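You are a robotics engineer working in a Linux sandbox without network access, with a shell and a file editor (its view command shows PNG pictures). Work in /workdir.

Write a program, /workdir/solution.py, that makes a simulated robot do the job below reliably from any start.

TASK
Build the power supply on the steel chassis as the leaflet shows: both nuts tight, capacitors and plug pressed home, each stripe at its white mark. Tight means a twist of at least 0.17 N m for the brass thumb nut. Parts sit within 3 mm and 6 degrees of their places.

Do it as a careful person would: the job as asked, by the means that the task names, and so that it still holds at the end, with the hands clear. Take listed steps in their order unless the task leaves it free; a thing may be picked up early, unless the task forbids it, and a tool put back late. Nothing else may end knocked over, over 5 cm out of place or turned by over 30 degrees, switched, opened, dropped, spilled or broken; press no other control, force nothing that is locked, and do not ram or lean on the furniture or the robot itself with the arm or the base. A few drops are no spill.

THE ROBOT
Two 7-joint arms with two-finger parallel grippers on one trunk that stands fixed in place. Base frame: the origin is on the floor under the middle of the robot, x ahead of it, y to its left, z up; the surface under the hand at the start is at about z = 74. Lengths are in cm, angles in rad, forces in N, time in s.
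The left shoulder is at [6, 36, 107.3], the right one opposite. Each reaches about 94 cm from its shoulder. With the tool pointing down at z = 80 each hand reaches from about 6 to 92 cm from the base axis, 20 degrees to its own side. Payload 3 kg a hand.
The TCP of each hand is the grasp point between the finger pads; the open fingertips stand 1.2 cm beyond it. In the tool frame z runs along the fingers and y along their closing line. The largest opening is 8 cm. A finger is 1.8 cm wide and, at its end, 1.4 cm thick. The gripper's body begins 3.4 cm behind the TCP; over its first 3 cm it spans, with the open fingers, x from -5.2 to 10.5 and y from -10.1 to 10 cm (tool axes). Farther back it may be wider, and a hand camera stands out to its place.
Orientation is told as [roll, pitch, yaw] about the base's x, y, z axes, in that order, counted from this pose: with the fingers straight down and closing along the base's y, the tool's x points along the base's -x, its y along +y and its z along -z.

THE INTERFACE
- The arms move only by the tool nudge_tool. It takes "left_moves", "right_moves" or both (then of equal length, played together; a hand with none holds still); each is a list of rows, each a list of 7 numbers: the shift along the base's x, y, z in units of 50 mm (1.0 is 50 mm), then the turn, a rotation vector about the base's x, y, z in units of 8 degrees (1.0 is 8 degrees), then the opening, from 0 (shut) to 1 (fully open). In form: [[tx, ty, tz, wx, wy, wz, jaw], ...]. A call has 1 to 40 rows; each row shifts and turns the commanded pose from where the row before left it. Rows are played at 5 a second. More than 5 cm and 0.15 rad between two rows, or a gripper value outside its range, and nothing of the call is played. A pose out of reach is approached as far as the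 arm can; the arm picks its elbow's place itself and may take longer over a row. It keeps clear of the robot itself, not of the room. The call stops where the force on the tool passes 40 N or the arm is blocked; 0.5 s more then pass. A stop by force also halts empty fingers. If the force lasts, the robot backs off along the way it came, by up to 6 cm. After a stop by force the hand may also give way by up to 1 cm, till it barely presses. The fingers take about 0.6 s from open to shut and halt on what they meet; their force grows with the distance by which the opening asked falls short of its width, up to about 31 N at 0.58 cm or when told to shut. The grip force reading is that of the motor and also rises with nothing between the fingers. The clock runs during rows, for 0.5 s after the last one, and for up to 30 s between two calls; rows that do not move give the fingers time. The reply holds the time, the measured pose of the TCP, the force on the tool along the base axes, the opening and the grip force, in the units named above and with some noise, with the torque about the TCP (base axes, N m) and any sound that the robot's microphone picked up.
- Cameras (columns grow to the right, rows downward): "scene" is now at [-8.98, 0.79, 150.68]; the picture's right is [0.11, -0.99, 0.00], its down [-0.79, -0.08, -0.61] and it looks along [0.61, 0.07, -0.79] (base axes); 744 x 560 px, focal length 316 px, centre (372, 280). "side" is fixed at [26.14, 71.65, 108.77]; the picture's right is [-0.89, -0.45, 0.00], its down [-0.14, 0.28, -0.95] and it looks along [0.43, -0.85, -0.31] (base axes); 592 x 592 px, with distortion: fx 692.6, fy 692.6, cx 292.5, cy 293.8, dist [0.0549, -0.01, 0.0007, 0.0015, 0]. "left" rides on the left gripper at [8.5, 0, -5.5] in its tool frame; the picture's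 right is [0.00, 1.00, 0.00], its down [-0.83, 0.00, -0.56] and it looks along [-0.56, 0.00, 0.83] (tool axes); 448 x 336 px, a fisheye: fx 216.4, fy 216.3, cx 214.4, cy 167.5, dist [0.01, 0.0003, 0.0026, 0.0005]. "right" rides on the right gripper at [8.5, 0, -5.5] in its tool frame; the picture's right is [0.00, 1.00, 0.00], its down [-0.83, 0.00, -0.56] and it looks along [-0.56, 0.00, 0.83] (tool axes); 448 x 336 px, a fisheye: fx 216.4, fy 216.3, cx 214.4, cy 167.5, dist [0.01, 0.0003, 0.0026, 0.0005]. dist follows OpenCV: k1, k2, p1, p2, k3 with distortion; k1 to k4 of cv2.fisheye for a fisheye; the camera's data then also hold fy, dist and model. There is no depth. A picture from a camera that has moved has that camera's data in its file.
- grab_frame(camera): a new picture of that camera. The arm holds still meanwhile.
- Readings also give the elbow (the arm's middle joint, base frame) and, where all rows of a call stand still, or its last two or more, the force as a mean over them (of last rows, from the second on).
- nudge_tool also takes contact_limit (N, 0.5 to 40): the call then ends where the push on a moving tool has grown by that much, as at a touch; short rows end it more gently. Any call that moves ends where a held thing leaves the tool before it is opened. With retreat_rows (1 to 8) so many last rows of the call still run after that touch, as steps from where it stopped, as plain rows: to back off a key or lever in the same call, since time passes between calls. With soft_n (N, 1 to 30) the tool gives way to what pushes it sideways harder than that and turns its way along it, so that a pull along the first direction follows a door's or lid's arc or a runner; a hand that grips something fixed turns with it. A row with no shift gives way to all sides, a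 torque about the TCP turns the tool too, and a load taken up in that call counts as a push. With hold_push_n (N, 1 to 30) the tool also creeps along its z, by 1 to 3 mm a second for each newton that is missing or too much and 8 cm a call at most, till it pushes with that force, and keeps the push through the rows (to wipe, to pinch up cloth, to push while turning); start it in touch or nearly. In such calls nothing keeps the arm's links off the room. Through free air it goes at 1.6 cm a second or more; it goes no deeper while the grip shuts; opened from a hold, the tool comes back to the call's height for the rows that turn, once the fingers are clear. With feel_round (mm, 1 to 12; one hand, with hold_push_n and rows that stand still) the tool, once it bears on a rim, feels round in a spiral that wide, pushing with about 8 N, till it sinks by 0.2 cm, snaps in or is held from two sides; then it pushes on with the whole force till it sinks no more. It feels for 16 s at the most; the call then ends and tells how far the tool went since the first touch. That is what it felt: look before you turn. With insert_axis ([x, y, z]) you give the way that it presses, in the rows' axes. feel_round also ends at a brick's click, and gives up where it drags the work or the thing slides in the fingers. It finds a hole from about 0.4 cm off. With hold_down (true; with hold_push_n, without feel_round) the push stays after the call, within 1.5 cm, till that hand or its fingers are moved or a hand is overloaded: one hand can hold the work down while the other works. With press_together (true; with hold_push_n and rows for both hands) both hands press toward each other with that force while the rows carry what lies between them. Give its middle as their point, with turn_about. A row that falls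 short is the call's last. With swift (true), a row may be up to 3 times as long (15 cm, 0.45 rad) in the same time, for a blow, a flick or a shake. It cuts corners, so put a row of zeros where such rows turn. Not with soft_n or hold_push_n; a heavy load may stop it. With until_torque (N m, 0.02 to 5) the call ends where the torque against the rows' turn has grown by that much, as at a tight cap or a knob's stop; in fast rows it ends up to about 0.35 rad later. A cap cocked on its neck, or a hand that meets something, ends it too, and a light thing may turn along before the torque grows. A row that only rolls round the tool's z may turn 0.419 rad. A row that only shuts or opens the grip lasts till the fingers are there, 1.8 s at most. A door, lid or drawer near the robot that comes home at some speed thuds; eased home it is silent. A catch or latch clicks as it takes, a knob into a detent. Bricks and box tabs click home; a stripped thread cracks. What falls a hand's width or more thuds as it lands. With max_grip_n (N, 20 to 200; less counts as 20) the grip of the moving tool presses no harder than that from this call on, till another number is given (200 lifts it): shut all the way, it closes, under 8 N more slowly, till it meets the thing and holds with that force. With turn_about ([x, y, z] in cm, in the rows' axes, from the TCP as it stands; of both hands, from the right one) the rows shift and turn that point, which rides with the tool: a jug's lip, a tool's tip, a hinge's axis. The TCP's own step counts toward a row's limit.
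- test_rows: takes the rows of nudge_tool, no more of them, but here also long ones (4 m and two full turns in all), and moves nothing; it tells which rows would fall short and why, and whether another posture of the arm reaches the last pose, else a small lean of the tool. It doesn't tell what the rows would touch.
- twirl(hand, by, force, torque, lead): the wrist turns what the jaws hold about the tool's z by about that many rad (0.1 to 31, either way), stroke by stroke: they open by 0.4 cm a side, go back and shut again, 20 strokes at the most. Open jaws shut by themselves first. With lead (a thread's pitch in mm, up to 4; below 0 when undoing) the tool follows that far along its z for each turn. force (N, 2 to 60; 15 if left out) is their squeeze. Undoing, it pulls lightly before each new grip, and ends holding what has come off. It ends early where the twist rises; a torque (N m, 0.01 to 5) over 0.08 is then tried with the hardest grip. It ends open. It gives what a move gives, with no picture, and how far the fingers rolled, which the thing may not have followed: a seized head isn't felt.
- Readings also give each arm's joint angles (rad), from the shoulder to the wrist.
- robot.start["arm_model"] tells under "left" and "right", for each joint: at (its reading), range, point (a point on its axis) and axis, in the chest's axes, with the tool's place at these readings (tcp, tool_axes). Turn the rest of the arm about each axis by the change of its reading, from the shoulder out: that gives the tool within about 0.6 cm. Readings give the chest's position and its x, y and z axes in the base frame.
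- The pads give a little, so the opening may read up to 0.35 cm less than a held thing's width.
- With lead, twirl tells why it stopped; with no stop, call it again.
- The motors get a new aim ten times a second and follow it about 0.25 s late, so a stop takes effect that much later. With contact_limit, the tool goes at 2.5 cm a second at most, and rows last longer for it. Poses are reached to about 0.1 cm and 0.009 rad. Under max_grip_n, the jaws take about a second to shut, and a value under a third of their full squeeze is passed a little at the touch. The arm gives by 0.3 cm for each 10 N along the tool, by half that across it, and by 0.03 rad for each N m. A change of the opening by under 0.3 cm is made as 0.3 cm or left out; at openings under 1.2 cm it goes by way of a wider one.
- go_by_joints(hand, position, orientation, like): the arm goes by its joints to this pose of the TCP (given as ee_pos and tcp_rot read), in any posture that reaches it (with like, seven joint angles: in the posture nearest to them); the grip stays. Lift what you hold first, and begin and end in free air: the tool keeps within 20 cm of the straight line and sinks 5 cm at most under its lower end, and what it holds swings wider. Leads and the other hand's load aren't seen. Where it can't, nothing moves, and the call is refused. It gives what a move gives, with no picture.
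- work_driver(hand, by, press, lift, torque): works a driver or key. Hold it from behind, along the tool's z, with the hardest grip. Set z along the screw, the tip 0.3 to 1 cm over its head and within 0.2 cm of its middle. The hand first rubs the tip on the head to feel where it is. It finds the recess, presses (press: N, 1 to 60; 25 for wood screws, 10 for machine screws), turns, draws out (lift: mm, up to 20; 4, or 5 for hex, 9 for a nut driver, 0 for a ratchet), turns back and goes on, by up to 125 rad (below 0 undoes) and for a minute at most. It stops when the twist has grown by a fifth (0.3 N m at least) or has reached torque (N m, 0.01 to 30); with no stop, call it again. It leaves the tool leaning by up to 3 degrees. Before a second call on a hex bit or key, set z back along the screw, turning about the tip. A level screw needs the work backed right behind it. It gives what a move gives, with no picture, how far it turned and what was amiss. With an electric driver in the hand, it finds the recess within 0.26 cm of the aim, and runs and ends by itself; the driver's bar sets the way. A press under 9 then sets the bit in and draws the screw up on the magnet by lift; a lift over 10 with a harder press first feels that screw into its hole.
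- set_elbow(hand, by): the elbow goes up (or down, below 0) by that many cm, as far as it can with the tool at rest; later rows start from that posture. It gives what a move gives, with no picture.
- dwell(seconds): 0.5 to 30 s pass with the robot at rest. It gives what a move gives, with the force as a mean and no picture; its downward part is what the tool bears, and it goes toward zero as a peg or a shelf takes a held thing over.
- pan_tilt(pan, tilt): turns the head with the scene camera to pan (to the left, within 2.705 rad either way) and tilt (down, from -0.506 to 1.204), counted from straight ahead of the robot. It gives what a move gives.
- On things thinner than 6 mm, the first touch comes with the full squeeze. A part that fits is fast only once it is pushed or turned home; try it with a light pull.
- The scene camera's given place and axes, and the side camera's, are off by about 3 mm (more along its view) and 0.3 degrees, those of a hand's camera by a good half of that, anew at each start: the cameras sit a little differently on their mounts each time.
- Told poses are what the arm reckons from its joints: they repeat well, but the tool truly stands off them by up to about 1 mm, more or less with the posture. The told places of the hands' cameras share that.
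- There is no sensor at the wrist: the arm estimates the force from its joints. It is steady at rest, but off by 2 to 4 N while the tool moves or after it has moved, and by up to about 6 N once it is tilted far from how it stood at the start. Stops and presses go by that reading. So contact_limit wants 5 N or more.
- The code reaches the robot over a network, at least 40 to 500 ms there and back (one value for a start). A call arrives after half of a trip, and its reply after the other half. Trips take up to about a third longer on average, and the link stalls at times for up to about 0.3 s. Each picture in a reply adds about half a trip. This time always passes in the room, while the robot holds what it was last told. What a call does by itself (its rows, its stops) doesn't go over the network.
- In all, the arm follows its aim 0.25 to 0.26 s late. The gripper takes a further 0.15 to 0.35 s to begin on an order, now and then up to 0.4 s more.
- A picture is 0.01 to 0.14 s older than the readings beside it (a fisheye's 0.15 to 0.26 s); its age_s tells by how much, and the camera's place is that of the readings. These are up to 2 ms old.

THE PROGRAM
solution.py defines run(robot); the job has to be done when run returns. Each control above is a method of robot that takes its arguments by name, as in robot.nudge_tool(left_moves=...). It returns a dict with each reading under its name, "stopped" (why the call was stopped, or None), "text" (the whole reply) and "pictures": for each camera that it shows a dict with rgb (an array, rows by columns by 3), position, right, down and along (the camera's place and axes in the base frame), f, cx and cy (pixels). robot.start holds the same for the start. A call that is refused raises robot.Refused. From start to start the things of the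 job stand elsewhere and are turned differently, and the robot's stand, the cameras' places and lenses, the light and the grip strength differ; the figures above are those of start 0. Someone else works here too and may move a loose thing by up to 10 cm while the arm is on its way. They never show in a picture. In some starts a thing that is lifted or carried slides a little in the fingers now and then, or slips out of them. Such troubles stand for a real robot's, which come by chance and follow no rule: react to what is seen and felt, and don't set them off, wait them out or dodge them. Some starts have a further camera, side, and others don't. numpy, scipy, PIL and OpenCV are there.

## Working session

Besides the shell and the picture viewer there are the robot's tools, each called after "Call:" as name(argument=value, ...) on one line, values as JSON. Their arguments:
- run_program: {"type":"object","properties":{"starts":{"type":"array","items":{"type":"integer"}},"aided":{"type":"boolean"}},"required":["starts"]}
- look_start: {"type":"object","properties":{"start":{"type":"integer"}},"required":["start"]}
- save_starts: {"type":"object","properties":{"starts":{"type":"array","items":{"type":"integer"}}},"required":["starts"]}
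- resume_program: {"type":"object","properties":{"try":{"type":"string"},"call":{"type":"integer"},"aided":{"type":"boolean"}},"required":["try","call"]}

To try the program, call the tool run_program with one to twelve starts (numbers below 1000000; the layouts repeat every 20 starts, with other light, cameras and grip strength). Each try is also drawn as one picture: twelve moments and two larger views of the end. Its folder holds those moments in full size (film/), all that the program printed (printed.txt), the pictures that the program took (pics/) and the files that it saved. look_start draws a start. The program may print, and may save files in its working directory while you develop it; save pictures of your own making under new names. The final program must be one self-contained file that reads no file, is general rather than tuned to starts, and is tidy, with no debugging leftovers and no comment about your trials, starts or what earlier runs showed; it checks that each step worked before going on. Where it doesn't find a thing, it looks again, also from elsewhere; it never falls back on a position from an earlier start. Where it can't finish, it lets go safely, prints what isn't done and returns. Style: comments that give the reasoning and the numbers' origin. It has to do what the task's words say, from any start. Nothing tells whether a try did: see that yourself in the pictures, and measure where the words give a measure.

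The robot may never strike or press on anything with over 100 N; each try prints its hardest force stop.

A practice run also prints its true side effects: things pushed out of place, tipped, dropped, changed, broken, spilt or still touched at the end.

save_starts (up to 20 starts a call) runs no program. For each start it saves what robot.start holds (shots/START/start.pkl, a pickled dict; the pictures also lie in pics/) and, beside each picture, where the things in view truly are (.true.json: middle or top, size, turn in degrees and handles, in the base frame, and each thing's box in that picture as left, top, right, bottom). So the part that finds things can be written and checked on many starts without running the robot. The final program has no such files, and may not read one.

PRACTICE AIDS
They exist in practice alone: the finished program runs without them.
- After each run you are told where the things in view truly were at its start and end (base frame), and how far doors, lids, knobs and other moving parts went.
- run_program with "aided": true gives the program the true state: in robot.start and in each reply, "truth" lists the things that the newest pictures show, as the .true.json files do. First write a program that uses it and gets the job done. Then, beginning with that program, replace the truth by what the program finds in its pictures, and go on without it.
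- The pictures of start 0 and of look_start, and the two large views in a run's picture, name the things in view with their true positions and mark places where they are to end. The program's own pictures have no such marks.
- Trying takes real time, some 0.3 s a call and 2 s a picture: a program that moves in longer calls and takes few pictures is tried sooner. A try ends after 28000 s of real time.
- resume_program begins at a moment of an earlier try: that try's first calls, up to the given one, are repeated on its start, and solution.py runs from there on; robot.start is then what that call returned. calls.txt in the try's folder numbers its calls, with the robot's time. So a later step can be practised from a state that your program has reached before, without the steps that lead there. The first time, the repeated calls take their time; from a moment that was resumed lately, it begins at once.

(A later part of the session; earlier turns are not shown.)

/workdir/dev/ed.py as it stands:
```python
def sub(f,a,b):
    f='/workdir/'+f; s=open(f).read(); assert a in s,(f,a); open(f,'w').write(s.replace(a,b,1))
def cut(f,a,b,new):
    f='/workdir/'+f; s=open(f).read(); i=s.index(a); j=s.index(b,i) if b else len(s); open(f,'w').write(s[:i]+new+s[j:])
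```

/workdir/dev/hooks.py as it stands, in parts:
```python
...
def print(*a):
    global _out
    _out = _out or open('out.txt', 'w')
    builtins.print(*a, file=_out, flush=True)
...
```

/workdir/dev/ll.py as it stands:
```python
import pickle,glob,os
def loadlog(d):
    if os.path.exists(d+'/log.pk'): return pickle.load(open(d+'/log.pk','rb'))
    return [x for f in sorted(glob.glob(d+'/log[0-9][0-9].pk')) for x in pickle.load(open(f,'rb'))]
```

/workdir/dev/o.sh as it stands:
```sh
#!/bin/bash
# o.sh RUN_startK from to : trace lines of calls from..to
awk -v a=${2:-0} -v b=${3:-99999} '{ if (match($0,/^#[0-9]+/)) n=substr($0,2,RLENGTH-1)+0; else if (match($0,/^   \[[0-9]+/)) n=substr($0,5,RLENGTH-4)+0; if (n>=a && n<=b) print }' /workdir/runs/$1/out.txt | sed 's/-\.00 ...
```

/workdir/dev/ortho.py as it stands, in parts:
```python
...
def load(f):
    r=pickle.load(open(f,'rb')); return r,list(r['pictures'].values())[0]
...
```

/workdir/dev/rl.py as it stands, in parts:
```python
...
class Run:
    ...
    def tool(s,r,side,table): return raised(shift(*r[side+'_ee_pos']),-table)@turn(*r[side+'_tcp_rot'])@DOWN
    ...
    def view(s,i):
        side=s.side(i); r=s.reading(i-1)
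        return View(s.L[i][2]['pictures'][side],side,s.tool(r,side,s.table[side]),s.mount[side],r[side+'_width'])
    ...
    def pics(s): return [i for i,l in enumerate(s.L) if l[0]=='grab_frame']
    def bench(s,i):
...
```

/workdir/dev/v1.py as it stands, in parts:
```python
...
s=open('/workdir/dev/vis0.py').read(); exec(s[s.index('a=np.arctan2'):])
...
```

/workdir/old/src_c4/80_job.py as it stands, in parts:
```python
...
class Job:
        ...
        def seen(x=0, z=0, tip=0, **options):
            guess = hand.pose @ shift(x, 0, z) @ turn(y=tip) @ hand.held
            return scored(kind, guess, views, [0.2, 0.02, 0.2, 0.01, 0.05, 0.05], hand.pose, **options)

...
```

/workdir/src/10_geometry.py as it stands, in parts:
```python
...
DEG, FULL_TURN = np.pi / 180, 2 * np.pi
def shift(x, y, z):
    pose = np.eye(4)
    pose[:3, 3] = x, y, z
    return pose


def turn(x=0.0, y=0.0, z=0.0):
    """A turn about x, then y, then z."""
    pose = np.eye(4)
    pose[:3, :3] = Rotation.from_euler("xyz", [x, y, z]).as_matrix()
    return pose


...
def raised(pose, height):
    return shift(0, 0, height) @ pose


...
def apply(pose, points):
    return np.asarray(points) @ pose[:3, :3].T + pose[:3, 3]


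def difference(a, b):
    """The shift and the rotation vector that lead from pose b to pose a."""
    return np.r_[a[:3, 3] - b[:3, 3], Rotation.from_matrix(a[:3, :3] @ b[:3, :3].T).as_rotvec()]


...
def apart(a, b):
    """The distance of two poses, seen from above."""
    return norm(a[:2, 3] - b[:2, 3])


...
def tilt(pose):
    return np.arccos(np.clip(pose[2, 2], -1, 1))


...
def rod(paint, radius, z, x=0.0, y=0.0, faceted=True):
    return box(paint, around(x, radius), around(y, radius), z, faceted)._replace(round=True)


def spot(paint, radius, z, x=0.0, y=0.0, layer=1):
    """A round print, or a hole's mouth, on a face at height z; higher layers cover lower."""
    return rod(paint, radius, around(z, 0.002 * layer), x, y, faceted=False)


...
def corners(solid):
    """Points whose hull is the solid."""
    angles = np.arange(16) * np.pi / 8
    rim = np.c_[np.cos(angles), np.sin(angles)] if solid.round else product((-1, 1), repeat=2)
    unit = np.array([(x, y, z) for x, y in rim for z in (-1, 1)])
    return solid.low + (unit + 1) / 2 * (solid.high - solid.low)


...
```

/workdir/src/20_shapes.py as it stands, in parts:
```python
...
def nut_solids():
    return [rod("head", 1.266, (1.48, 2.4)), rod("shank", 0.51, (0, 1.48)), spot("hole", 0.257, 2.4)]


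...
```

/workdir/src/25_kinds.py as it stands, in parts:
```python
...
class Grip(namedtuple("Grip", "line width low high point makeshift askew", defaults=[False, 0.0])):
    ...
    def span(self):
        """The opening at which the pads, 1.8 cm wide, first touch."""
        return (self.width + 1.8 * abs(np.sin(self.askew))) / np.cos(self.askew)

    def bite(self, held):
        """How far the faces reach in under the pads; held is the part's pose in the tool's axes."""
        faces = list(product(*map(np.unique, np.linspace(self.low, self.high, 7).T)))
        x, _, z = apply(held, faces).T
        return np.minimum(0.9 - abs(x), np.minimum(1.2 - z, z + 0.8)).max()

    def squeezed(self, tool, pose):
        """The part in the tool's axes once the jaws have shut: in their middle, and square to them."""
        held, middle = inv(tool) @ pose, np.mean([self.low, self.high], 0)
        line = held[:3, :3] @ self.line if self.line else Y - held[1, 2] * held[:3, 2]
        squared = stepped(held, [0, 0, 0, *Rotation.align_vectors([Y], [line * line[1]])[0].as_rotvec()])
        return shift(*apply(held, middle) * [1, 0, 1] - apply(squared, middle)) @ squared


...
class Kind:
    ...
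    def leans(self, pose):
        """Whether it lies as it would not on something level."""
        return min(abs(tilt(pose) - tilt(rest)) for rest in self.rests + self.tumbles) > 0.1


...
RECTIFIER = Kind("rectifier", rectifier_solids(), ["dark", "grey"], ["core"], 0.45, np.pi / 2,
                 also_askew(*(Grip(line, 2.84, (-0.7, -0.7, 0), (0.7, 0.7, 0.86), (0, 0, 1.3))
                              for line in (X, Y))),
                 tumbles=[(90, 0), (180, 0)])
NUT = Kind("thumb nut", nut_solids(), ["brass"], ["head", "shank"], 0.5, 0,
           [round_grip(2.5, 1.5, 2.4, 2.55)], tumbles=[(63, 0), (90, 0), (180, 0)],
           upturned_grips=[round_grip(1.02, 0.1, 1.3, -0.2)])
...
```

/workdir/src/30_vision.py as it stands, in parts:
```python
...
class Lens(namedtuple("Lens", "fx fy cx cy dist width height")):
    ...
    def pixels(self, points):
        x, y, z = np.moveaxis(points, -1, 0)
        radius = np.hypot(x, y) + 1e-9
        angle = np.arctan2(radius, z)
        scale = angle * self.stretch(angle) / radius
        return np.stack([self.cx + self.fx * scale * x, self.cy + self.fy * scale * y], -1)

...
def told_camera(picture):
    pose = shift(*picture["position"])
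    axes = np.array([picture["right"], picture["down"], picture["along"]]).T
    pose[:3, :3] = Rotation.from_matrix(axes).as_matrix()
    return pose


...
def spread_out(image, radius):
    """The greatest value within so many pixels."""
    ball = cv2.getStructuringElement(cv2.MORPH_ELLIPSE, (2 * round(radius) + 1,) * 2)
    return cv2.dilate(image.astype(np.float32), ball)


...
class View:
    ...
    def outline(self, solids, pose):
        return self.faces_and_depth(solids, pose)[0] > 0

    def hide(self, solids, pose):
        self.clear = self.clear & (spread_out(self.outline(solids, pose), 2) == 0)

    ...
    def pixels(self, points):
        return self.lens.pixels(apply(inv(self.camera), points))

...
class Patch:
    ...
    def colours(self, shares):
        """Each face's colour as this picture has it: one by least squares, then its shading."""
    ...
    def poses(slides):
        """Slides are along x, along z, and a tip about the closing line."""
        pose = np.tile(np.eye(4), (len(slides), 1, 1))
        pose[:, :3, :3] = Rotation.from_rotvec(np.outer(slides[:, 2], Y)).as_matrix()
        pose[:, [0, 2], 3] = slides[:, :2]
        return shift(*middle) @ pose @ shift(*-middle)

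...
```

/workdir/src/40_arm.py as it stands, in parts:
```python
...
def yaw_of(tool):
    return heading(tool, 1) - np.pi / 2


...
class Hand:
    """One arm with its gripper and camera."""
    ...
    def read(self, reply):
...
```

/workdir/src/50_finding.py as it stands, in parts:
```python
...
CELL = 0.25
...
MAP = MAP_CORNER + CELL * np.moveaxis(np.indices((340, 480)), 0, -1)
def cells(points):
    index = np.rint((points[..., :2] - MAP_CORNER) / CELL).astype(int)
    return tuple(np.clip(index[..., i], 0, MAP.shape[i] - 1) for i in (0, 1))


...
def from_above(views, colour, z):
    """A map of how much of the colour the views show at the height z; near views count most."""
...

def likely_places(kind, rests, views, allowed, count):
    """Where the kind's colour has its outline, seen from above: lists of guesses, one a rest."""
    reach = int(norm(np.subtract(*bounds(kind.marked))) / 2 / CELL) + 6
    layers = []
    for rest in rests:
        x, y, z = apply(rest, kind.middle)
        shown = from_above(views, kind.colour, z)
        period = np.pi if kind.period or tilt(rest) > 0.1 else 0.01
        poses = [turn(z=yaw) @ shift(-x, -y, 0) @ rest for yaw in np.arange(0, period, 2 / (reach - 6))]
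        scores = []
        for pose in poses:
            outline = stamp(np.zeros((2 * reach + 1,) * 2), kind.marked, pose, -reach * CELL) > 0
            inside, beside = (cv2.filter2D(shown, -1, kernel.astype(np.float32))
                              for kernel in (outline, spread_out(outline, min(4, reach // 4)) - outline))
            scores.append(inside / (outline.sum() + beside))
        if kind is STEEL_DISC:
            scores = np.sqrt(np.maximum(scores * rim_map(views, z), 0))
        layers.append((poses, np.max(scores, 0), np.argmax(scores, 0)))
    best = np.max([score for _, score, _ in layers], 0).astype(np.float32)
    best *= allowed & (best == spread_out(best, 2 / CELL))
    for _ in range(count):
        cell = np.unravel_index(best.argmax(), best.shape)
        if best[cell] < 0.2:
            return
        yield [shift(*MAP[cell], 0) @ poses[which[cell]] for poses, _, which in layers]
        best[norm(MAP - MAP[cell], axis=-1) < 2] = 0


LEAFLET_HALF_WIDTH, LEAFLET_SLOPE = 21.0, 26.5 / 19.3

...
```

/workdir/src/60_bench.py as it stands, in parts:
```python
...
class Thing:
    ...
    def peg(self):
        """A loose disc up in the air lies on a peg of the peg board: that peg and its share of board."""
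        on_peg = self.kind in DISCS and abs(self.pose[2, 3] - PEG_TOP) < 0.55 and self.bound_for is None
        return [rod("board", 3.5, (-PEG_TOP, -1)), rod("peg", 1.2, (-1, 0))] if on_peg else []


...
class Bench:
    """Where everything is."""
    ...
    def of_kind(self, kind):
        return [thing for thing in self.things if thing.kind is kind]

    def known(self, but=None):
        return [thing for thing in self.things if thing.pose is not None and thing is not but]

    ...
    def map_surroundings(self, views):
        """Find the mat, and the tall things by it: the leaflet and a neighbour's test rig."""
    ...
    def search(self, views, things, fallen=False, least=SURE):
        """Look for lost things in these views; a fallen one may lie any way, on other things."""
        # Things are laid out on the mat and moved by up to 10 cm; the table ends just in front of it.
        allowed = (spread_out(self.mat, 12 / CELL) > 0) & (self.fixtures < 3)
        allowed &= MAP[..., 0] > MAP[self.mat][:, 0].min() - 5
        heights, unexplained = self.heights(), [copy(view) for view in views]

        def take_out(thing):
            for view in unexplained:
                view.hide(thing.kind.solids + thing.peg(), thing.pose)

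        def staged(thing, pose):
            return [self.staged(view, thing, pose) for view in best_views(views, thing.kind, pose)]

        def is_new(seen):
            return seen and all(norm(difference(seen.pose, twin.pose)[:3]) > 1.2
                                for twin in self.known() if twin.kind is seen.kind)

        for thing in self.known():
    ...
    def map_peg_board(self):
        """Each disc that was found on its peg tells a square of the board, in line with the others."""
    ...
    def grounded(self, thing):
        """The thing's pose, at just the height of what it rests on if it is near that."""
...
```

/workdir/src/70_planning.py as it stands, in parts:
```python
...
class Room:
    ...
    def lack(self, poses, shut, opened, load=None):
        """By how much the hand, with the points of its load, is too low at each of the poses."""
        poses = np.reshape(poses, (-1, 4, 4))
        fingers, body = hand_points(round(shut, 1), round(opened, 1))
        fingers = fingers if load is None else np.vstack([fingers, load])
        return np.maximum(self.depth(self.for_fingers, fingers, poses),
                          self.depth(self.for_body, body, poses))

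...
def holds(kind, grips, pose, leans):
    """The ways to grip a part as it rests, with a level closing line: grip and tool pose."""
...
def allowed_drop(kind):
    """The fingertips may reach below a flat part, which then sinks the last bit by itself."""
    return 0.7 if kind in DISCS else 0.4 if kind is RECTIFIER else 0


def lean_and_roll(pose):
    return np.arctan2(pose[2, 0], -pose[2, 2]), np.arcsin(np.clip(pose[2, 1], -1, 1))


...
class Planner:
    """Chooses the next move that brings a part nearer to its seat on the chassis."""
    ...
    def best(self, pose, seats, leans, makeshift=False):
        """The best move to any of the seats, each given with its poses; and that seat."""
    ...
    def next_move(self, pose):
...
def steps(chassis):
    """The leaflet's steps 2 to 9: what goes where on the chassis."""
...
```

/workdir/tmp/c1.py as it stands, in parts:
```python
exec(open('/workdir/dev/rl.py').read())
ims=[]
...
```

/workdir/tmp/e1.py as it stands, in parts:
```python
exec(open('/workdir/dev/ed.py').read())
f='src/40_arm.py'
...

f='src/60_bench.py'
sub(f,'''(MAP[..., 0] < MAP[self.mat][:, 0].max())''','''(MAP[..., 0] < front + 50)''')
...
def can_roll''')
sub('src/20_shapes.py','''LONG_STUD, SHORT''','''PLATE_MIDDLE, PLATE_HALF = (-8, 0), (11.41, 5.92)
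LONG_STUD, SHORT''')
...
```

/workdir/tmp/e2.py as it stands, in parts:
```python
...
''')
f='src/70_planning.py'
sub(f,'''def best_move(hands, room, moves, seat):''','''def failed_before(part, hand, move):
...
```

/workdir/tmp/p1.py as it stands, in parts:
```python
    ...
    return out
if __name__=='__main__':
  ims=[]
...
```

View /workdir/tmp/m.png

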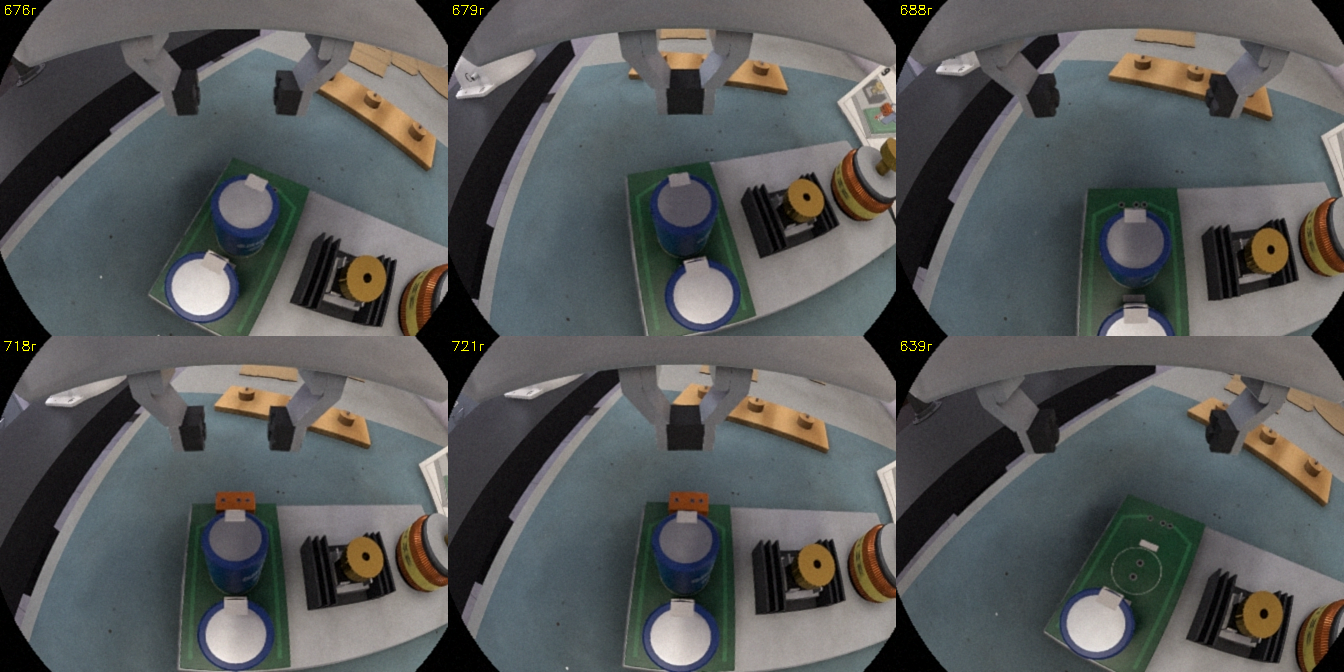

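```bash
cd /workdir; W=170 dev/o.sh 021_start33 350 470 | grep 'thumb\|Setb' | head -20; echo; W=170 dev/o.sh 021_start41 0 640 | grep 'recti\|Setb' | awk '/search/{c++; if(c%4!=1)next}1' | head -32; echo;  W=170 dev/o.sh 021_start34 500 600 | grep 'capa\|Setb' | head; grep 'search cap' runs/021_start34/out.txt
```

```text
#357 part thumb  [44.25 -15.22 1.20] err[.05 -.02 0] 0.89 0.89 1.65 [0 0 0 0 0 0]
#361 part thumb  [44.25 -15.21 1.22] err[.05 -.01 .02] 0.85 0.80 1.55 [-.01 .01 .02 0 0 0]
#366 grip thumb  [44.24 -15.23 1.22] err[.04 -.03 .02]
Setback: the thumb nut slipped out.
#380 search thumb nut [49.79 -13.87 1.25] err[.09 -.07 .05] t180 tilt 174 [1.54 1.01]
#380 move ===== thumb nut right screw grip 0 gap 0.80 bite 0.90 cost 2.43 [38.51 -18.11 2.55 2.80 0 0] [55.81 -2.31 5.25 2.66 0 0]
#386 part thumb  [38.50 -18.09 1.20] err[0 .01 0] 0.91 0.91 1.70 [-.01 .02 0 0 0 0]
#390 part thumb  [38.49 -18.09 1.20] err[-.01 .01 0] 0.86 0.80 1.57 [0 0 0 0 0 0]
#397 grip thumb  [38.48 -18.13 1.20] err[-.02 -.03 0]
#404 hold thumb  [55.76 -2.26 5.37] err[.06 -.06 .07] 0.68 0.68
#419 part thumb  [55.79 -2.25 4.24] err[-.01 .05 -.06] 0.86 0.86 1.44 [.05 -.01 .34 0 0 0]
#454 part thumb  [55.73 -2.27 3.90] err[.03 .03 0] 0.86 0.87 1.45 [-.03 -.01 0 0 0 0]
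Setback: there is no room to grip the thumb nut.
#465 search thumb nut [49.70 -13.80 1.13] err[0 0 -.07] t180 tilt 174 [.99 .85]
Setback: there is no room to grip the thumb nut.

#83 search rectifier [33.35 -24.78 1.14] err[-9.85 -8.38 .24] y-65 tilt 0 [.24 .24 .23 .17]
#122 search rectifier [33.13 -27.68 1.45] err[-10.07 -11.28 .55] y-65 tilt 26 [.40 .17 .14]
Setback: the rectifier was not found.
#172 search rectifier [30.22 28.04 .97] err[-12.98 44.44 .07] y-65 tilt 0 [.42 .21]
Setback: the rectifier was not found.
#228 search rectifier [32.66 11.40 1.72] err[-10.54 27.80 .82] y-65 tilt 61 [.69 .45]
Setback: the rectifier was not found.
#286 search rectifier [32.21 -40.00 2.00] err[-10.99 -23.60 1.10] y-65 tilt 13 [.45 .27 .25]
#476 move ===== rectifier left lay grip 0 gap 0.80 bite 0.56 cost 5.05 [32.77 9.31 1.97 -1.44 .96 0] [35.23 8.52 1.57 -2.62 -.61 0]
#479 part rectif [32.55 9.95 1.42] err[-10.65 26.35 .52] y-65 0.00 0.00 0.00 [-.20 0 0 0 0 .07]
Setback: the rectifier is not where it was.
#518 search rectifier [32.95 -35.45 1.02] err[-10.25 -19.05 .12] y-65 tilt 71 [.26 .17]
Setback: the rectifier was not found.
#568 search rectifier [43.25 -16.47 .74] err[.05 -.07 -.16] y-65 tilt 0 [.88]
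#568 move ===== rectifier left thread grip 1 gap 0.80 bite 0.72 cost 3.27 [43.25 -16.47 1.34 -1.13 0 0] [58.59 -3.88 3.14 -1.73 0 0]
#576 part rectif [43.21 -16.38 .93] err[.01 .02 .03] y-65 0.80 0.80 1.59 [-.05 .09 0 0 0 0]
#580 part rectif [43.21 -16.38 .92] err[.01 .02 .02] y-65 0.72 0.64 1.40 [.01 0 -.01 0 0 0]
#585 grip rectif [43.21 -16.38 .92] err[.01 .02 .02] y-65
#590 hold rectif [58.61 -3.94 5.06] err[.01 .06 .06] y-99 0.70 0.70
#605 part rectif [58.62 -3.90 2.83] err[.02 0 .03] y-100 0.72 0.90 1.47 [.01 .01 .09 0 0 -.01]

#529 move ===== capacitor right lay grip 0 gap 0.80 bite 0.80 cost 2.75 [49.79 -31.84 1.49 2.00 0 0] [41.60 9.59 1.49 -.09 0 0]
#532 part capaci [49.60 -31.56 1.49] err[.30 -.66 -.01] y115 t90 0.91 0.91 1.11 [1.74 -3.80 0 2.84 1.34 -.06]
Setback: the capacitor has moved.
#540 move ===== capacitor left stand grip 0 gap 0.80 bite 0.71 cost 9.00 [48.80 -29.84 1.97 -1.13 -.61 0] [60.09 -19.88 5.08 -2.96 .96 0]
#552 part capaci [49.33 -30.90 1.49] err[.03 0 -.01] y115 t90 0.93 0.93 1.38 [-1.80 3.94 0 2.84 1.33 .19]
Setback: the capacitor has moved.
#564 move ===== capacitor right lay grip 0 gap 0.80 bite 0.80 cost 3.60 [49.71 -31.70 1.48 -1.14 0 0] [42.00 10.11 1.48 2.00 0 0]
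#567 part capaci [49.38 -31.06 1.48] err[.08 -.16 -.02] y115 t90 0.94 0.94 1.22 [.04 -.17 0 -.03 .07 .01]
#572 part capaci [49.39 -31.04 1.48] err[.09 -.14 -.02] y115 t90 0.95 0.95 1.21 [0 .02 .01 0 -.01 .01]
#577 grip capaci [49.39 -31.03 1.48] err[-.01 -.13 -.02] y-161 t90
#82 search capacitor [49.40 -31.03 1.40] err[.10 -.13 -.10] y115 t90 tilt 90 [1.18 1.00 .30]
#82 search capacitor [65.93 -29.66 1.42] err[.13 -.06 -.08] y-92 t90 tilt 90 [1.00 .30]
```

```bash
cd /workdir; cat > tmp/g2.py <<'E'
exec(open('/workdir/dev/rl.py').read())
def crop(R,i,p,r=56,s=2):
    v=R.view(i); u,w=v.pixels(np.array(p,float)); im=cv2.getRectSubPix(v.rgb[...,::-1].astype(np.uint8),(2*r,2*r),(float(u),float(w)))[::-1,::-1]
    im=cv2.resize(im,(224,224),interpolation=cv2.INTER_CUBIC); cv2.putText(im,str(i),(3,14),0,.45,(0,255,255),1); return im
def near(R,p,a,b,n):
    ids=[i for i in R.pics() if a<=i<=b]
    def d(i):
        v=R.view(i); u,w=v.pixels(np.array(p,float)).astype(int)
        return norm(v.camera[:3,3]-p) if 0<=u<448 and 0<=w<336 and v.clear[w,u] else 999
    return sorted(sorted(ids,key=d)[:n])
if __name__=='__main__' and len(sys.argv)>1:
    ims=[]
    for a in sys.argv[1:]:
        run,p,rg,n,r=a.split('/'); R=Run('/workdir/runs/'+run); p=np.array(eval(p)); 
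        ims+=[crop(R,i,p,int(r)) for i in near(R,p,*map(int,rg.split(':')),int(n))]
    while len(ims)%6: ims.append(ims[0]*0)
    cv2.imwrite('/workdir/tmp/m.png',np.vstack([np.hstack(ims[i:i+6]) for i in range(0,len(ims),6)]))
E
cp tmp/g2.py dev/crop.py; python3 dev/crop.py 021_start41/43.2,-16.4,0.9/0:140/5/24 021_start41/43.2,-16.4,0.9/570:578/1/56 021_start33/49.7,-13.8,1.2/455:466/2/56 021_start34/49.3,-30.9,1.5/529:573/4/70
```

```text
(no output)
```

View /workdir/tmp/m.png

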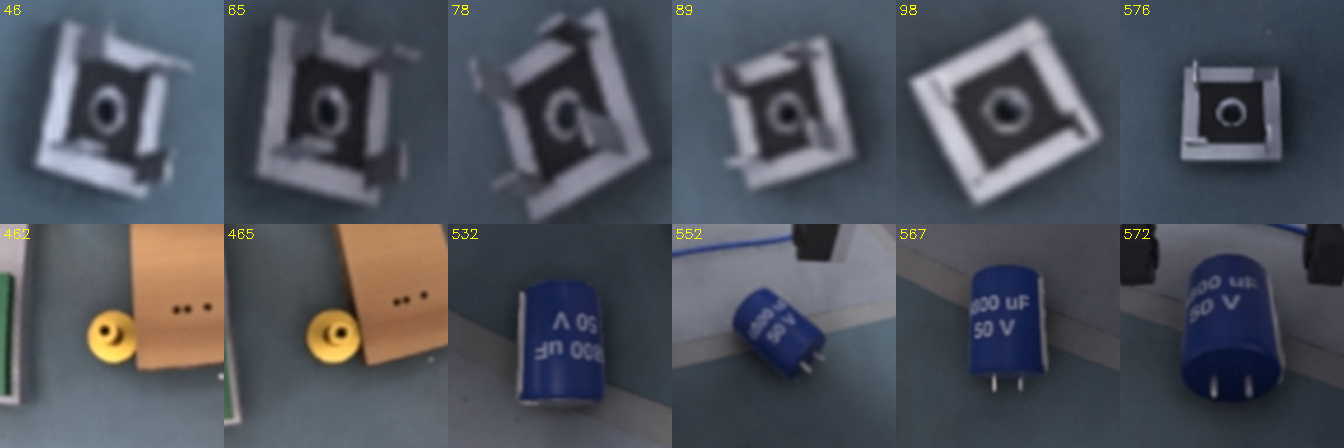

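```bash
cd /workdir; cat >> dev/rl.py <<'E'
    def survey(s):
        n=int(re.search(r'#(\d+) search',open(s.d+'/out.txt').read())[1]); return [s.view(i) for i in s.pics() if i<=n]
    def full(s,i):
        f=s.d+'/map.pk'
        if not os.path.exists(f):
            b=s.bench(80); b.map_surroundings(s.survey()); b.map_peg_board(); pickle.dump((b.mat,b.fixtures),open(f,'wb'))
        b=s.bench(i); b.mat,b.fixtures=pickle.load(open(f,'rb'))
        for t in b.things: t.last_seen=t.pose
        return b
    def hands(s):
        class Rb: start=s.L[0][2]
        return Hand(Rb,'left'),Hand(Rb,'right')
E
cat > tmp/g3.py <<'E'
exec(open('/workdir/dev/rl.py').read())
R=Run('/workdir/runs/021_start33'); b=R.full(465); H=R.hands()
nut=min(b.of_kind(NUT),key=lambda t:norm(t.pose[:2,3]-[49.7,-13.8])); nut.pose=nut.last_seen=None
b.search([R.view(i) for i in R.pics() if 455<i<=465],[nut],fallen=True); print(nut.pose); nut.pose=b.grounded(nut); print(nut.pose[:3,3],NUT.leans(nut.pose))
P=Planner(b,H,nut,steps(b.chassis)[7][1]); g=NUT.upturned_grips[0]
for grip,pick in holds(NUT,[g],nut.pose,(-35,0,35,55)):
    l=[P.room.lack(pick,g.width,g.span()+2*gap)[0] for gap in(.8,.35)]
    print(round(yaw_of(pick),2),np.round(l,2),round(g.bite(g.squeezed(raised(pick,max(min(l),0)),nut.pose)),2))
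print(P.next_move(nut.pose))
E
python3 tmp/g3.py
cat > tmp/g4.py <<'E'
exec(open('/workdir/dev/rl.py').read())
for d in sorted(glob.glob('/workdir/runs/021*')):
    R=Run(d); b=R.full(80); V=R.survey(); r=b.of_kind(RECTIFIER)[0]; T=r.pose; r.pose=None
    for t in b.known():
        if t not in(b.chassis,b.block):
            for v in V: v.hide(t.kind.solids+t.peg(),t.pose)
    front=MAP[b.mat][:,0].min(); o=[]
    for back in 5,2:
        allowed=(spread_out(b.mat,12/CELL)>0)&(b.fixtures<3)&(MAP[...,0]>front-back)
        o.append([i for i,g in enumerate(likely_places(RECTIFIER,RECTIFIER.rests,V,allowed,40)) if apart(g[0],T)<1])
    light=from_above(V,'light',0); i=int((front-15)/CELL)
    print(d[-7:],front,o,from_above(V,'dark',.86)[cells(T[:3,3])].round(2),light[max(i-20,0):i+2:2,160:320].mean(1).round(1))
E
python3 tmp/g4.py
```

```text
[[  0.976   0.042   0.214  49.315]
 [  0.083   0.836  -0.543 -12.781]
 [ -0.201   0.548   0.812  -0.933]
 [  0.      0.      0.      1.   ]]
[ 49.315 -12.781  -0.933] True
-1.2 [5.47 5.47] -2.78
-1.2 [2.44 2.44] -0.02
-1.2 [2.86 2.86] -0.75
-1.2 [6.15 6.15] -3.64
-4.34 [4.47 4.47] -1.67
-4.34 [2.44 2.44] -0.02
-4.34 [3.37 3.37] -1.06
-4.34 [5.63 5.63] -2.21
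None
start25 28.0 [[3], [2]] 0.47 [-0.2 -0.2 -0.3 -0.4 -0.3  0.2  0.3  0.3  0.2  0.   0. ]
start26 33.25 [[0], [0]] 1.0 [-0.1 -0.1 -0.1 -0.1 -0.   0.2  0.2  0.2  0.1 -0.1 -0.1]
start27 38.25 [[4], [0]] 0.43 [-0.4 -0.4 -0.5 -0.5 -0.2  0.1  0.1  0.1  0.  -0.1 -0.1]
start29 28.25 [[1], [1]] 0.74 [-0.1 -0.2 -0.3 -0.3 -0.   0.3  0.3  0.3  0.2 -0.  -0. ]
start30 38.25 [[4], [0]] 0.48 [-0.3 -0.3 -0.4 -0.3 -0.1  0.1  0.1  0.1 -0.  -0.1 -0.1]
start32 33.5 [[0], [0]] 0.9 [-0.2 -0.2 -0.2 -0.2  0.2  0.2  0.2  0.2 -0.1 -0.1 -0.1]
start33 33.5 [[0], [0]] 0.58 [-0.2 -0.2 -0.2 -0.2  0.1  0.2  0.2  0.2 -0.1 -0.1 -0.1]
start34 38.25 [[7], [0]] 0.47 [-0.3 -0.3 -0.4 -0.3 -0.1  0.1  0.1  0.1  0.  -0.1 -0.1]
start36 38.25 [[1], [0]] 0.58 [-0.3 -0.4 -0.4 -0.3 -0.   0.1  0.1  0.1  0.  -0.1 -0. ]
start41 38.25 [[1], [0]] 0.72 [-0.3 -0.3 -0.3 -0.3 -0.1  0.1  0.1  0.1 -0.1 -0.2 -0.2]
```

```bash
cd /workdir; cat > tmp/g3.py <<'E'
exec(open('/workdir/dev/rl.py').read())
R=Run('/workdir/runs/021_start33'); b=R.full(465); H=R.hands()
def trace(w,*a):
    if w=='search': print(a[0].kind.name,[(s.pose[:3,3].round(1),round(tilt(s.pose)/DEG),round(float(s.score),2)) for s in a[1][:3]])
_l=leaning
def leaning(s,v): print('  before',s.pose[:3,3].round(1),round(tilt(s.pose)/DEG),round(s.score,2)); return _l(s,v)
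nut=min(b.of_kind(NUT),key=lambda t:norm(t.pose[:2,3]-[49.7,-13.8]))
for a,z in (455,465),(367,380):
    nut.pose=nut.last_seen=None
    b.search([R.view(i) for i in R.pics() if a<i<=z],[nut],fallen=True)
for nut.pose in b.grounded(nut),shift(49.7,-13.8,2.4)@turn(np.pi):
  P=Planner(b,H,nut,steps(b.chassis)[7][1]); g=NUT.upturned_grips[0]
  for grip,pick in holds(NUT,[g],nut.pose,(-35,0,35,55)):
    l=[P.room.lack(pick,g.width,g.span()+2*gap)[0] for gap in(.8,.35)]; bt=g.bite(g.squeezed(raised(pick,max(min(l),0)),nut.pose))
    if bt>.2: print(round(yaw_of(pick),2),round(lean_and_roll(pick)[0],1),np.round(l,2),round(bt,2),end='; ')
  m=P.next_move(nut.pose); print('\n',m and (m[0].cost,m[1].way))
E
python3 tmp/g3.py
```

```text
  before [ 49.7 -13.8   2.5] 180 0.87
  before [ 49.7 -13.8  -1.4] 0 0.85
thumb nut [(array([ 49.7, -13.8,   2.5]), 180, 0.87), (array([ 49.3, -12.8,  -0.9]), 36, 0.99)]
  before [ 49.8 -13.8   2.4] 180 1.09
  before [ 49.9 -14.3  -0.1] 0 0.8
thumb nut [(array([ 49.9, -14. ,   2.8]), 180, 1.52), (array([ 50.9, -13.8,  -0.6]), 35, 1.06)]
0.5 -0.6 [0.45 0.45] 0.47; 0.5 -0.0 [0.14 0.14] 0.76; 0.5 0.6 [0.45 0.45] 0.47; 0.75 -0.6 [0.45 0.45] 0.47; 0.75 -0.0 [0.14 0.14] 0.76; 0.75 0.6 [0.45 0.45] 0.47; 1.0 -0.6 [0.45 0.45] 0.47; 1.0 -0.0 [0.14 0.14] 0.76; 1.25 -0.6 [0.45 0.45] 0.47; 1.25 -0.0 [0.14 0.14] 0.76; 1.25 0.6 [0.45 0.45] 0.47; 1.5 -0.6 [0.45 0.12] 0.66; 1.5 -0.0 [0.14 0.14] 0.76; 1.5 0.6 [0.09 0.09] 0.67; -4.53 -0.6 [0.13 0.13] 0.66; -4.53 -0.0 [0.14 0.14] 0.76; -4.53 0.6 [0.09 0.09] 0.67; -4.28 -0.6 [0.77 0.77] 0.29; -4.28 -0.0 [0.14 0.14] 0.76; -4.28 0.6 [0.09 0.09] 0.67; -4.03 -0.6 [0.77 0.77] 0.29; -4.03 -0.0 [0.14 0.14] 0.76; -4.03 0.6 [0.6 0.6] 0.38; -3.78 -0.0 [0.14 0.14] 0.76; -3.78 0.6 [0.45 0.45] 0.47; -3.53 -0.0 [0.14 0.14] 0.76; -3.53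 0.6 [0.45 0.45] 0.47; -3.53 1.0 [0.37 0.37] 0.35; -3.28 -0.0 [0.14 0.14] 0.76; -3.28 0.6 [0.45 0.45] 0.47; -3.28 1.0 [0.37 0.37] 0.35; -3.03 -0.0 [0.14 0.14] 0.76; -3.03 0.6 [0.45 0.45] 0.47; -3.03 1.0 [0.37 0.37] 0.35; -2.78 -0.0 [0.14 0.14] 0.76; -2.78 0.6 [0.45 0.45] 0.47; -2.78 1.0 [0.37 0.37] 0.35; -2.53 -0.0 [0.14 0.14] 0.76; -2.53 0.6 [0.45 0.45] 0.47; -2.53 1.0 [0.37 0.37] 0.35; -2.28 -0.0 [0.14 0.14] 0.76; -2.28 0.6 [0.45 0.45] 0.47; -2.28 1.0 [0.37 0.37] 0.35; -2.03 -0.0 [0.14 0.14] 0.76; -2.03 0.6 [0.45 0.45] 0.47; -1.78 -0.0 [0.14 0.14] 0.76; -1.78 0.6 [0.45 0.45] 0.47; -1.53 -0.0 [0.14 0.14] 0.76; -1.53 0.6 [ 0.03 -0.38] 0.73; -1.28 -0.0 [0.14 0.14] 0.76; -1.03 -0.0 [0.14 0.14] 0.76; -1.03 0.6 [0.45 0.45] 0.47; -0.78 -0.0 [0.14 0.14] 0.76; -0.78 0.6 [0.45 0.45] 0.47; -0.53 -0.0 [0.14 0.14] 0.76; -0.53 0.6 [0.45 0.45] 0.47; -0.28 -0.6 [0.45 0.45] 0.47; -0.28 -0.0 [0.14 0.14] 0.76; -0.28 0.6 [0.45 0.45] 0.47; -0.03 -0.6 [0.45 0.45] 0.47; -0.03 -0.0 [0.14 0.14] 0.76; -0.03 0.6 [0.45 0.45] 0.47; 0.22 -0.6 [0.45 0.45] 0.47; 0.22 -0.0 [0.14 0.14] 0.76; 0.22 0.6 [0.45 0.45] 0.47; 0.47 -0.6 [0.45 0.45] 0.47; 0.47 -0.0 [0.14 0.14] 0.76; 0.47 0.6 [0.45 0.45] 0.47; 
 None
0.0 -0.6 [0.45 0.45] 0.47; 0.0 -0.0 [0.14 0.14] 0.76; 0.0 0.6 [0.45 0.45] 0.47; 0.25 -0.6 [0.45 0.45] 0.47; 0.25 -0.0 [0.14 0.14] 0.76; 0.25 0.6 [0.45 0.45] 0.47; 0.5 -0.6 [0.45 0.45] 0.47; 0.5 -0.0 [0.14 0.14] 0.76; 0.5 0.6 [0.45 0.45] 0.47; 0.75 -0.6 [0.45 0.45] 0.47; 0.75 -0.0 [0.14 0.14] 0.76; 0.75 0.6 [0.45 0.45] 0.47; 1.0 -0.6 [0.45 0.45] 0.47; 1.0 -0.0 [0.14 0.14] 0.76; 1.25 -0.6 [0.45 0.45] 0.47; 1.25 -0.0 [0.14 0.14] 0.76; 1.25 0.6 [0.45 0.45] 0.47; 1.5 -0.6 [0.12 0.12] 0.66; 1.5 -0.0 [0.14 0.14] 0.76; 1.5 0.6 [0.1 0.1] 0.67; -4.53 -0.6 [0.13 0.13] 0.65; -4.53 -0.0 [0.14 0.14] 0.76; -4.53 0.6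 [-0.26 -0.26] 0.73; -4.28 -0.6 [0.77 0.77] 0.29; -4.28 -0.0 [0.14 0.14] 0.76; -4.28 0.6 [0.1 0.1] 0.67; -4.03 -0.6 [0.77 0.77] 0.29; -4.03 -0.0 [0.14 0.14] 0.76; -4.03 0.6 [0.6 0.6] 0.38; -3.78 -0.0 [0.14 0.14] 0.76; -3.78 0.6 [0.45 0.45] 0.47; -3.53 -0.0 [0.14 0.14] 0.76; -3.53 0.6 [0.45 0.45] 0.47; -3.53 1.0 [0.37 0.37] 0.35; -3.28 -0.0 [0.14 0.14] 0.76; -3.28 0.6 [0.45 0.45] 0.47; -3.28 1.0 [0.37 0.37] 0.35; -3.03 -0.0 [0.14 0.14] 0.76; -3.03 0.6 [0.45 0.45] 0.47; -3.03 1.0 [0.37 0.37] 0.35; -2.78 -0.0 [0.14 0.14] 0.76; -2.78 0.6 [0.45 0.45] 0.47; -2.78 1.0 [0.37 0.37] 0.35; -2.53 -0.0 [0.14 0.14] 0.76; -2.53 0.6 [0.45 0.45] 0.47; -2.53 1.0 [0.37 0.37] 0.35; -2.28 -0.0 [0.14 0.14] 0.76; -2.28 0.6 [0.45 0.45] 0.47; -2.28 1.0 [0.37 0.37] 0.35; -2.03 -0.0 [0.14 0.14] 0.76; -2.03 0.6 [0.45 0.45] 0.47; -1.78 -0.0 [0.14 0.14] 0.76; -1.78 0.6 [0.45 0.03] 0.71; -1.53 -0.0 [0.14 0.14] 0.76; -1.53 0.6 [-0.38 -0.38] 0.73; -1.28 -0.0 [0.14 0.14] 0.76; -1.28 0.6 [0.4 0.4] 0.5; -1.03 -0.0 [0.14 0.14] 0.76; -1.03 0.6 [0.03 0.03] 0.71; -0.78 -0.0 [0.14 0.14] 0.76; -0.78 0.6 [0.45 0.45] 0.47; -0.53 -0.0 [0.14 0.14] 0.76; -0.53 0.6 [0.45 0.45] 0.47; -0.28 -0.6 [0.45 0.45] 0.47; -0.28 -0.0 [0.14 0.14] 0.76; -0.28 0.6 [0.45 0.45] 0.47; -0.03 -0.6 [0.45 0.45] 0.47; -0.03 -0.0 [0.14 0.14] 0.76; -0.03 0.6 [0.6 0.6] 0.38; 
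 None
```

```bash
cd /workdir; python3 - <<'E'
exec(open('dev/ed.py').read())
sub('src/20_shapes.py','''rod("shank", 0.51, (0, 1.48)), spot("hole", 0.257, 2.4)]''','''rod("shank", 0.51, (0, 1.48)),
            *(spot("hole", 0.257, z) for z in (0, 2.4))]''')
sub('src/70_planning.py','''    """The fingertips may reach below a flat part, which then sinks the last bit by itself."""
    return 0.7 if kind in DISCS else 0.4 if kind is RECTIFIER else 0''','''    """The fingertips may reach below a low part, which then sinks the last bit by itself."""
    return 0.7 if kind in DISCS else 0.4 if kind in (RECTIFIER, NUT) else 0''')
sub('src/60_bench.py','the table ends just in front of it.','the table ends 2.7 cm in front of it.')
sub('src/60_bench.py','.min() - 5\n','.min() - 2\n')
sub('src/60_bench.py','''        def is_new(seen):
            return seen and all(norm(difference(seen.pose, twin.pose)[:3]) > 1.2
                                for twin in self.known() if twin.kind is seen.kind)
''','''        def possible(seen):
            """It is neither sunk into the table, nor just its twin once more."""
            return seen and apply(seen.pose, corners(seen.kind.solids[0]))[:, 2].min() > -0.5 < seen.pose[2, 3] and all(
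                norm(difference(seen.pose, twin.pose)[:3]) > 1.2 for twin in self.known() if twin.kind is seen.kind)
''')
s=open('src/60_bench.py').read(); open('src/60_bench.py','w').write(s.replace('is_new','possible'))
E
sed -i 's/    if bt>.2: print.*/    pass/' tmp/g3.py; python3 tmp/g3.py
cat > tmp/g4.py <<'E'
exec(open('/workdir/dev/rl.py').read())
src=open('/workdir/src/50_finding.py').read(); src=src[src.index('def likely_places'):src.index('LEAFLET_HALF_WIDTH, ')].replace('yield [shift(*MAP[cell], 0) @ poses[which[cell]] for poses, _, which in layers]','yield shift(*MAP[cell], 0),best[cell]').replace('< 0.2','< 0.02')
A='            scores.append(inside / (outline.sum() + beside))\n'
VAR=[A,A.replace('+ beside','+ 2*beside'),A+'            scores[-1]=np.sqrt(np.maximum(0,scores[-1]*cv2.filter2D(from_above(views,"grey",z),-1,(k:=spread_out(outline,2)-outline)/k.sum())))\n']
for d in sorted(glob.glob('/workdir/runs/021*'))[int(sys.argv[1])::2]:
    R=Run(d); b=R.full(80); V=R.survey(); r=b.of_kind(RECTIFIER)[0]; T=r.pose; r.pose=None
    for t in b.known():
        if t not in(b.chassis,b.block):
            for v in V: v.hide(t.kind.solids+t.peg(),t.pose)
    front=MAP[b.mat][:,0].min(); o=[]
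    allowed=(spread_out(b.mat,12/CELL)>0)&(b.fixtures<3)&(MAP[...,0]>front-2)
    for v in VAR:
        exec(src.replace(A,v)); L=list(likely_places(RECTIFIER,RECTIFIER.rests,V,allowed,30))
        o.append('%d %.2f/%.2f'%(*next((i,s) for i,(g,s) in enumerate(L) if apart(g,T)<1),max(s for g,s in L if apart(g,T)>1)))
    print(d[-7:],o)
E
python3 tmp/g4.py 0 & python3 tmp/g4.py 1; wait
```

```text
  before [ 49.7 -13.8   2.4] 180 1.18
thumb nut [(array([ 49.7, -13.8,   2.4]), 180, 1.4)]
  before [ 49.8 -13.8   2.4] 180 1.01
  before [ 49.9 -14.3  -0.1] 0 0.8
thumb nut [(array([ 49.7, -14. ,   2.4]), 174, 1.59), (array([ 50.9, -13.8,  -0.6]), 35, 1.06)]

 (np.float64(2.2671261029180005), 'lay')

 (np.float64(4.874887869216616), 'lay')
start25 ['2 0.50/0.56', '0 0.46/0.44', '0 0.63/0.51']
start27 ['0 0.47/0.28', '0 0.45/0.28', '0 0.64/0.43']
start30 ['0 0.49/0.18', '0 0.47/0.17', '0 0.65/0.39']
start33 ['0 0.59/0.23', '0 0.56/0.21', '0 0.72/0.40']
start36 ['0 0.54/0.16', '0 0.53/0.16', '0 0.73/0.30']
start26 ['0 0.54/0.35', '0 0.51/0.31', '0 0.66/0.44']
start29 ['1 0.56/0.58', '0 0.51/0.50', '0 0.67/0.53']
start32 ['0 0.54/0.41', '0 0.49/0.36', '0 0.67/0.50']
start34 ['0 0.40/0.23', '0 0.40/0.22', '0 0.60/0.37']
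start41 ['0 0.51/0.34', '0 0.50/0.31', '0 0.68/0.42']
```

```bash
cd /workdir; W=150 dev/o.sh 021_start41 0 100 | grep 'search'; W=150 dev/o.sh 021_start41 100 570 | grep 'search' | sed 's/search rectifier//; s/err.*tilt//' | cut -c1-48 | paste - - - | head -20
```

```text
#36 search chassis [58.33 -3.10 3.39] err[-.37 .20 .29] y-99 tilt 0 [1.20]
#83 search transformer [41.14 16.32 1.46] err[-.06 -.08 -.04] tilt 0 [1.49]
#83 search capacitor [59.95 -24.14 3.22] err[-.05 .06 .02] y86 tilt 0 [1.32 .97 .37 .34]
#83 search capacitor [53.50 -34.26 1.31] err[.10 -.06 -.19] y-135 t90 tilt 90 [.97 .37 .34]
#83 search plug [47.76 -25.16 .68] err[.06 .04 -.02] y173 t90 tilt 90 [1.49]
#83 search rubber disc [57.09 19.90 2.24] err[-.01 0 -.06] tilt 0 [1.31 1.29 .44 .37]
#83 search rubber disc [50.17 21.02 2.25] err[-.03 .02 -.05] tilt 0 [1.27 .44 .37 .29]
#83 search steel disc [64.01 18.78 2.38] err[.01 -.02 .08] tilt 0 [1.38 .11 .11 .10]
#83 search wooden block [59.89 -24.14 .59] err[-.11 .06 -.11] y-94 tilt 0 [1.04]
#83 search heat sink [41.52 -8.77 1.04] err[.02 -.07 .04] y-37 tilt 0 [1.11 .28 .26 .13]
#83 search thumb nut [38.64 -21.27 1.13] err[-.06 .03 -.07] tilt 0 [1.20 1.16]
#83 search thumb nut [40.11 -27.75 1.15] err[.01 -.05 -.05] tilt 0 [1.17]
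#83 search rectifier [33.35 -24.78 1.14] err[-9.85 -8.38 .24] y-65 tilt 0 [.24 .24 .23 .17]
#92 search rectifier [29.90 -27.42 .97] err[-13.30 -11.02 .07] y-65 tilt 0 [.43 .29]
#101  [32.67 15.55 1.30]  19 [.30 .29 .17]	#113  [33.13 -27.68 1.45]  26 [.40 .27 .17]	#122  [33.13 -27.68 1.45]  26 [.40 .17 .14]
#138  [33.13 -27.68 1.45]  26 [.40 .17 .14]	#150  [32.55 -29.38 .93]  0 [.42 .33 .33]	#161  [32.71 14.41 1.20]  55 [.41 .38 .26]
#172  [30.22 28.04 .97]  0 [.42 .21]	#184  [32.51 -29.22 1.08]  0 [.26 .21 .17]	#200  [32.51 -29.22 1.08]  0 [.26 .21 .17]
#219  [32.22 -38.77 1.94]  12 [.57 .31 .30]	#228  [32.66 11.40 1.72]  61 [.69 .45]	#237  [30.12 25.91 .98]  0 [.46]
#249  [32.64 -38.73 .68]  12 [.28 .28]	#265  [32.64 -38.73 .68]  12 [.28 .28]	#286  [32.21 -40.00 2.00]  13 [.45 .27 .25]
#295  [32.68 9.94 1.41]  90 [.82]	#490  [27.11 -8.19 .93]  0 [.35 .29]	#509  [27.11 -8.19 .93]  0 [.35 .26 .23]
#518  [32.95 -35.45 1.02]  71 [.26 .17]	#527  [32.95 -35.45 1.02]  71 [.26 .17]	#539  [32.95 -35.45 1.02]  71 [.26 .22 .17]
#555  [32.95 -35.45 1.02]  71 [.26 .17]	#568  [43.25 -16.47 .74]  0 [.88]	
```

```bash
cd /workdir; grep '=====.* lay ' runs/021_start41/out.txt | cut -c1-170; cat > tmp/g5.py <<'E'
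exec(open('/workdir/dev/rl.py').read())
ims=[]
for k in sys.argv[1:]:
    R=Run('/workdir/runs/'+k); st=R.L[0][2]; R.table={'left':74,'right':74}
    for side in R.table: R.mount[side]=inv(R.tool(st,side,0))@told_camera(st['pictures'][side])
    V=R.survey()[:8]; b=Bench(); b.map_surroundings(V)
    for v in V:
        for c in range(3): v.colours[c]=v.rgb[...,c]
    rgb=np.dstack([from_above(V,c,0) for c in(2,1,0)]).clip(0,255).astype(np.uint8); m=(from_above(V,'mat',0)*255).astype(np.uint8); m=np.dstack([m]*3)
    for im in rgb,m: cv2.drawContours(im,cv2.findContours(b.mat.astype(np.uint8),0,2)[0],-1,(0,0,255),1)
    ims.append(np.hstack([rgb[::-1,::-1],m[::-1,::-1]])); print(MAP[b.mat].min(0),MAP[b.mat].max(0))
cv2.imwrite('/workdir/tmp/m.png',np.vstack(ims))
E
python3 tmp/g5.py 021_start41 021_start34
```

```text
#476 move ===== rectifier left lay grip 0 gap 0.80 bite 0.56 cost 5.05 [32.77 9.31 1.97 -1.44 .96 .00] [35.23 8.52 1.57 -2.62 -.61 .00]
#770 move ===== plug right lay grip 2 gap 0.80 bite 0.48 cost 4.11 [47.80 -24.82 2.04 -.12 -.00 .00] [39.72 -6.66 2.04 1.97 -.00 -.00]
#843 move ===== capacitor right lay grip 0 gap 0.80 bite 0.80 cost 2.46 [54.13 -33.63 1.49 .77 -.00 .00] [39.82 -5.97 1.49 1.82 -.00 .00]
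#879 move ===== capacitor right lay grip 4 gap 0.80 bite 0.82 cost 7.36 [83.36 -36.58 1.58 -1.37 -.35 .00] [40.42 -7.25 1.58 2.03 -.35 .00]
[ 29.25 -43.25] [84.25 24.5 ]
[ 38.25 -30.5 ] [91.   28.75]
```

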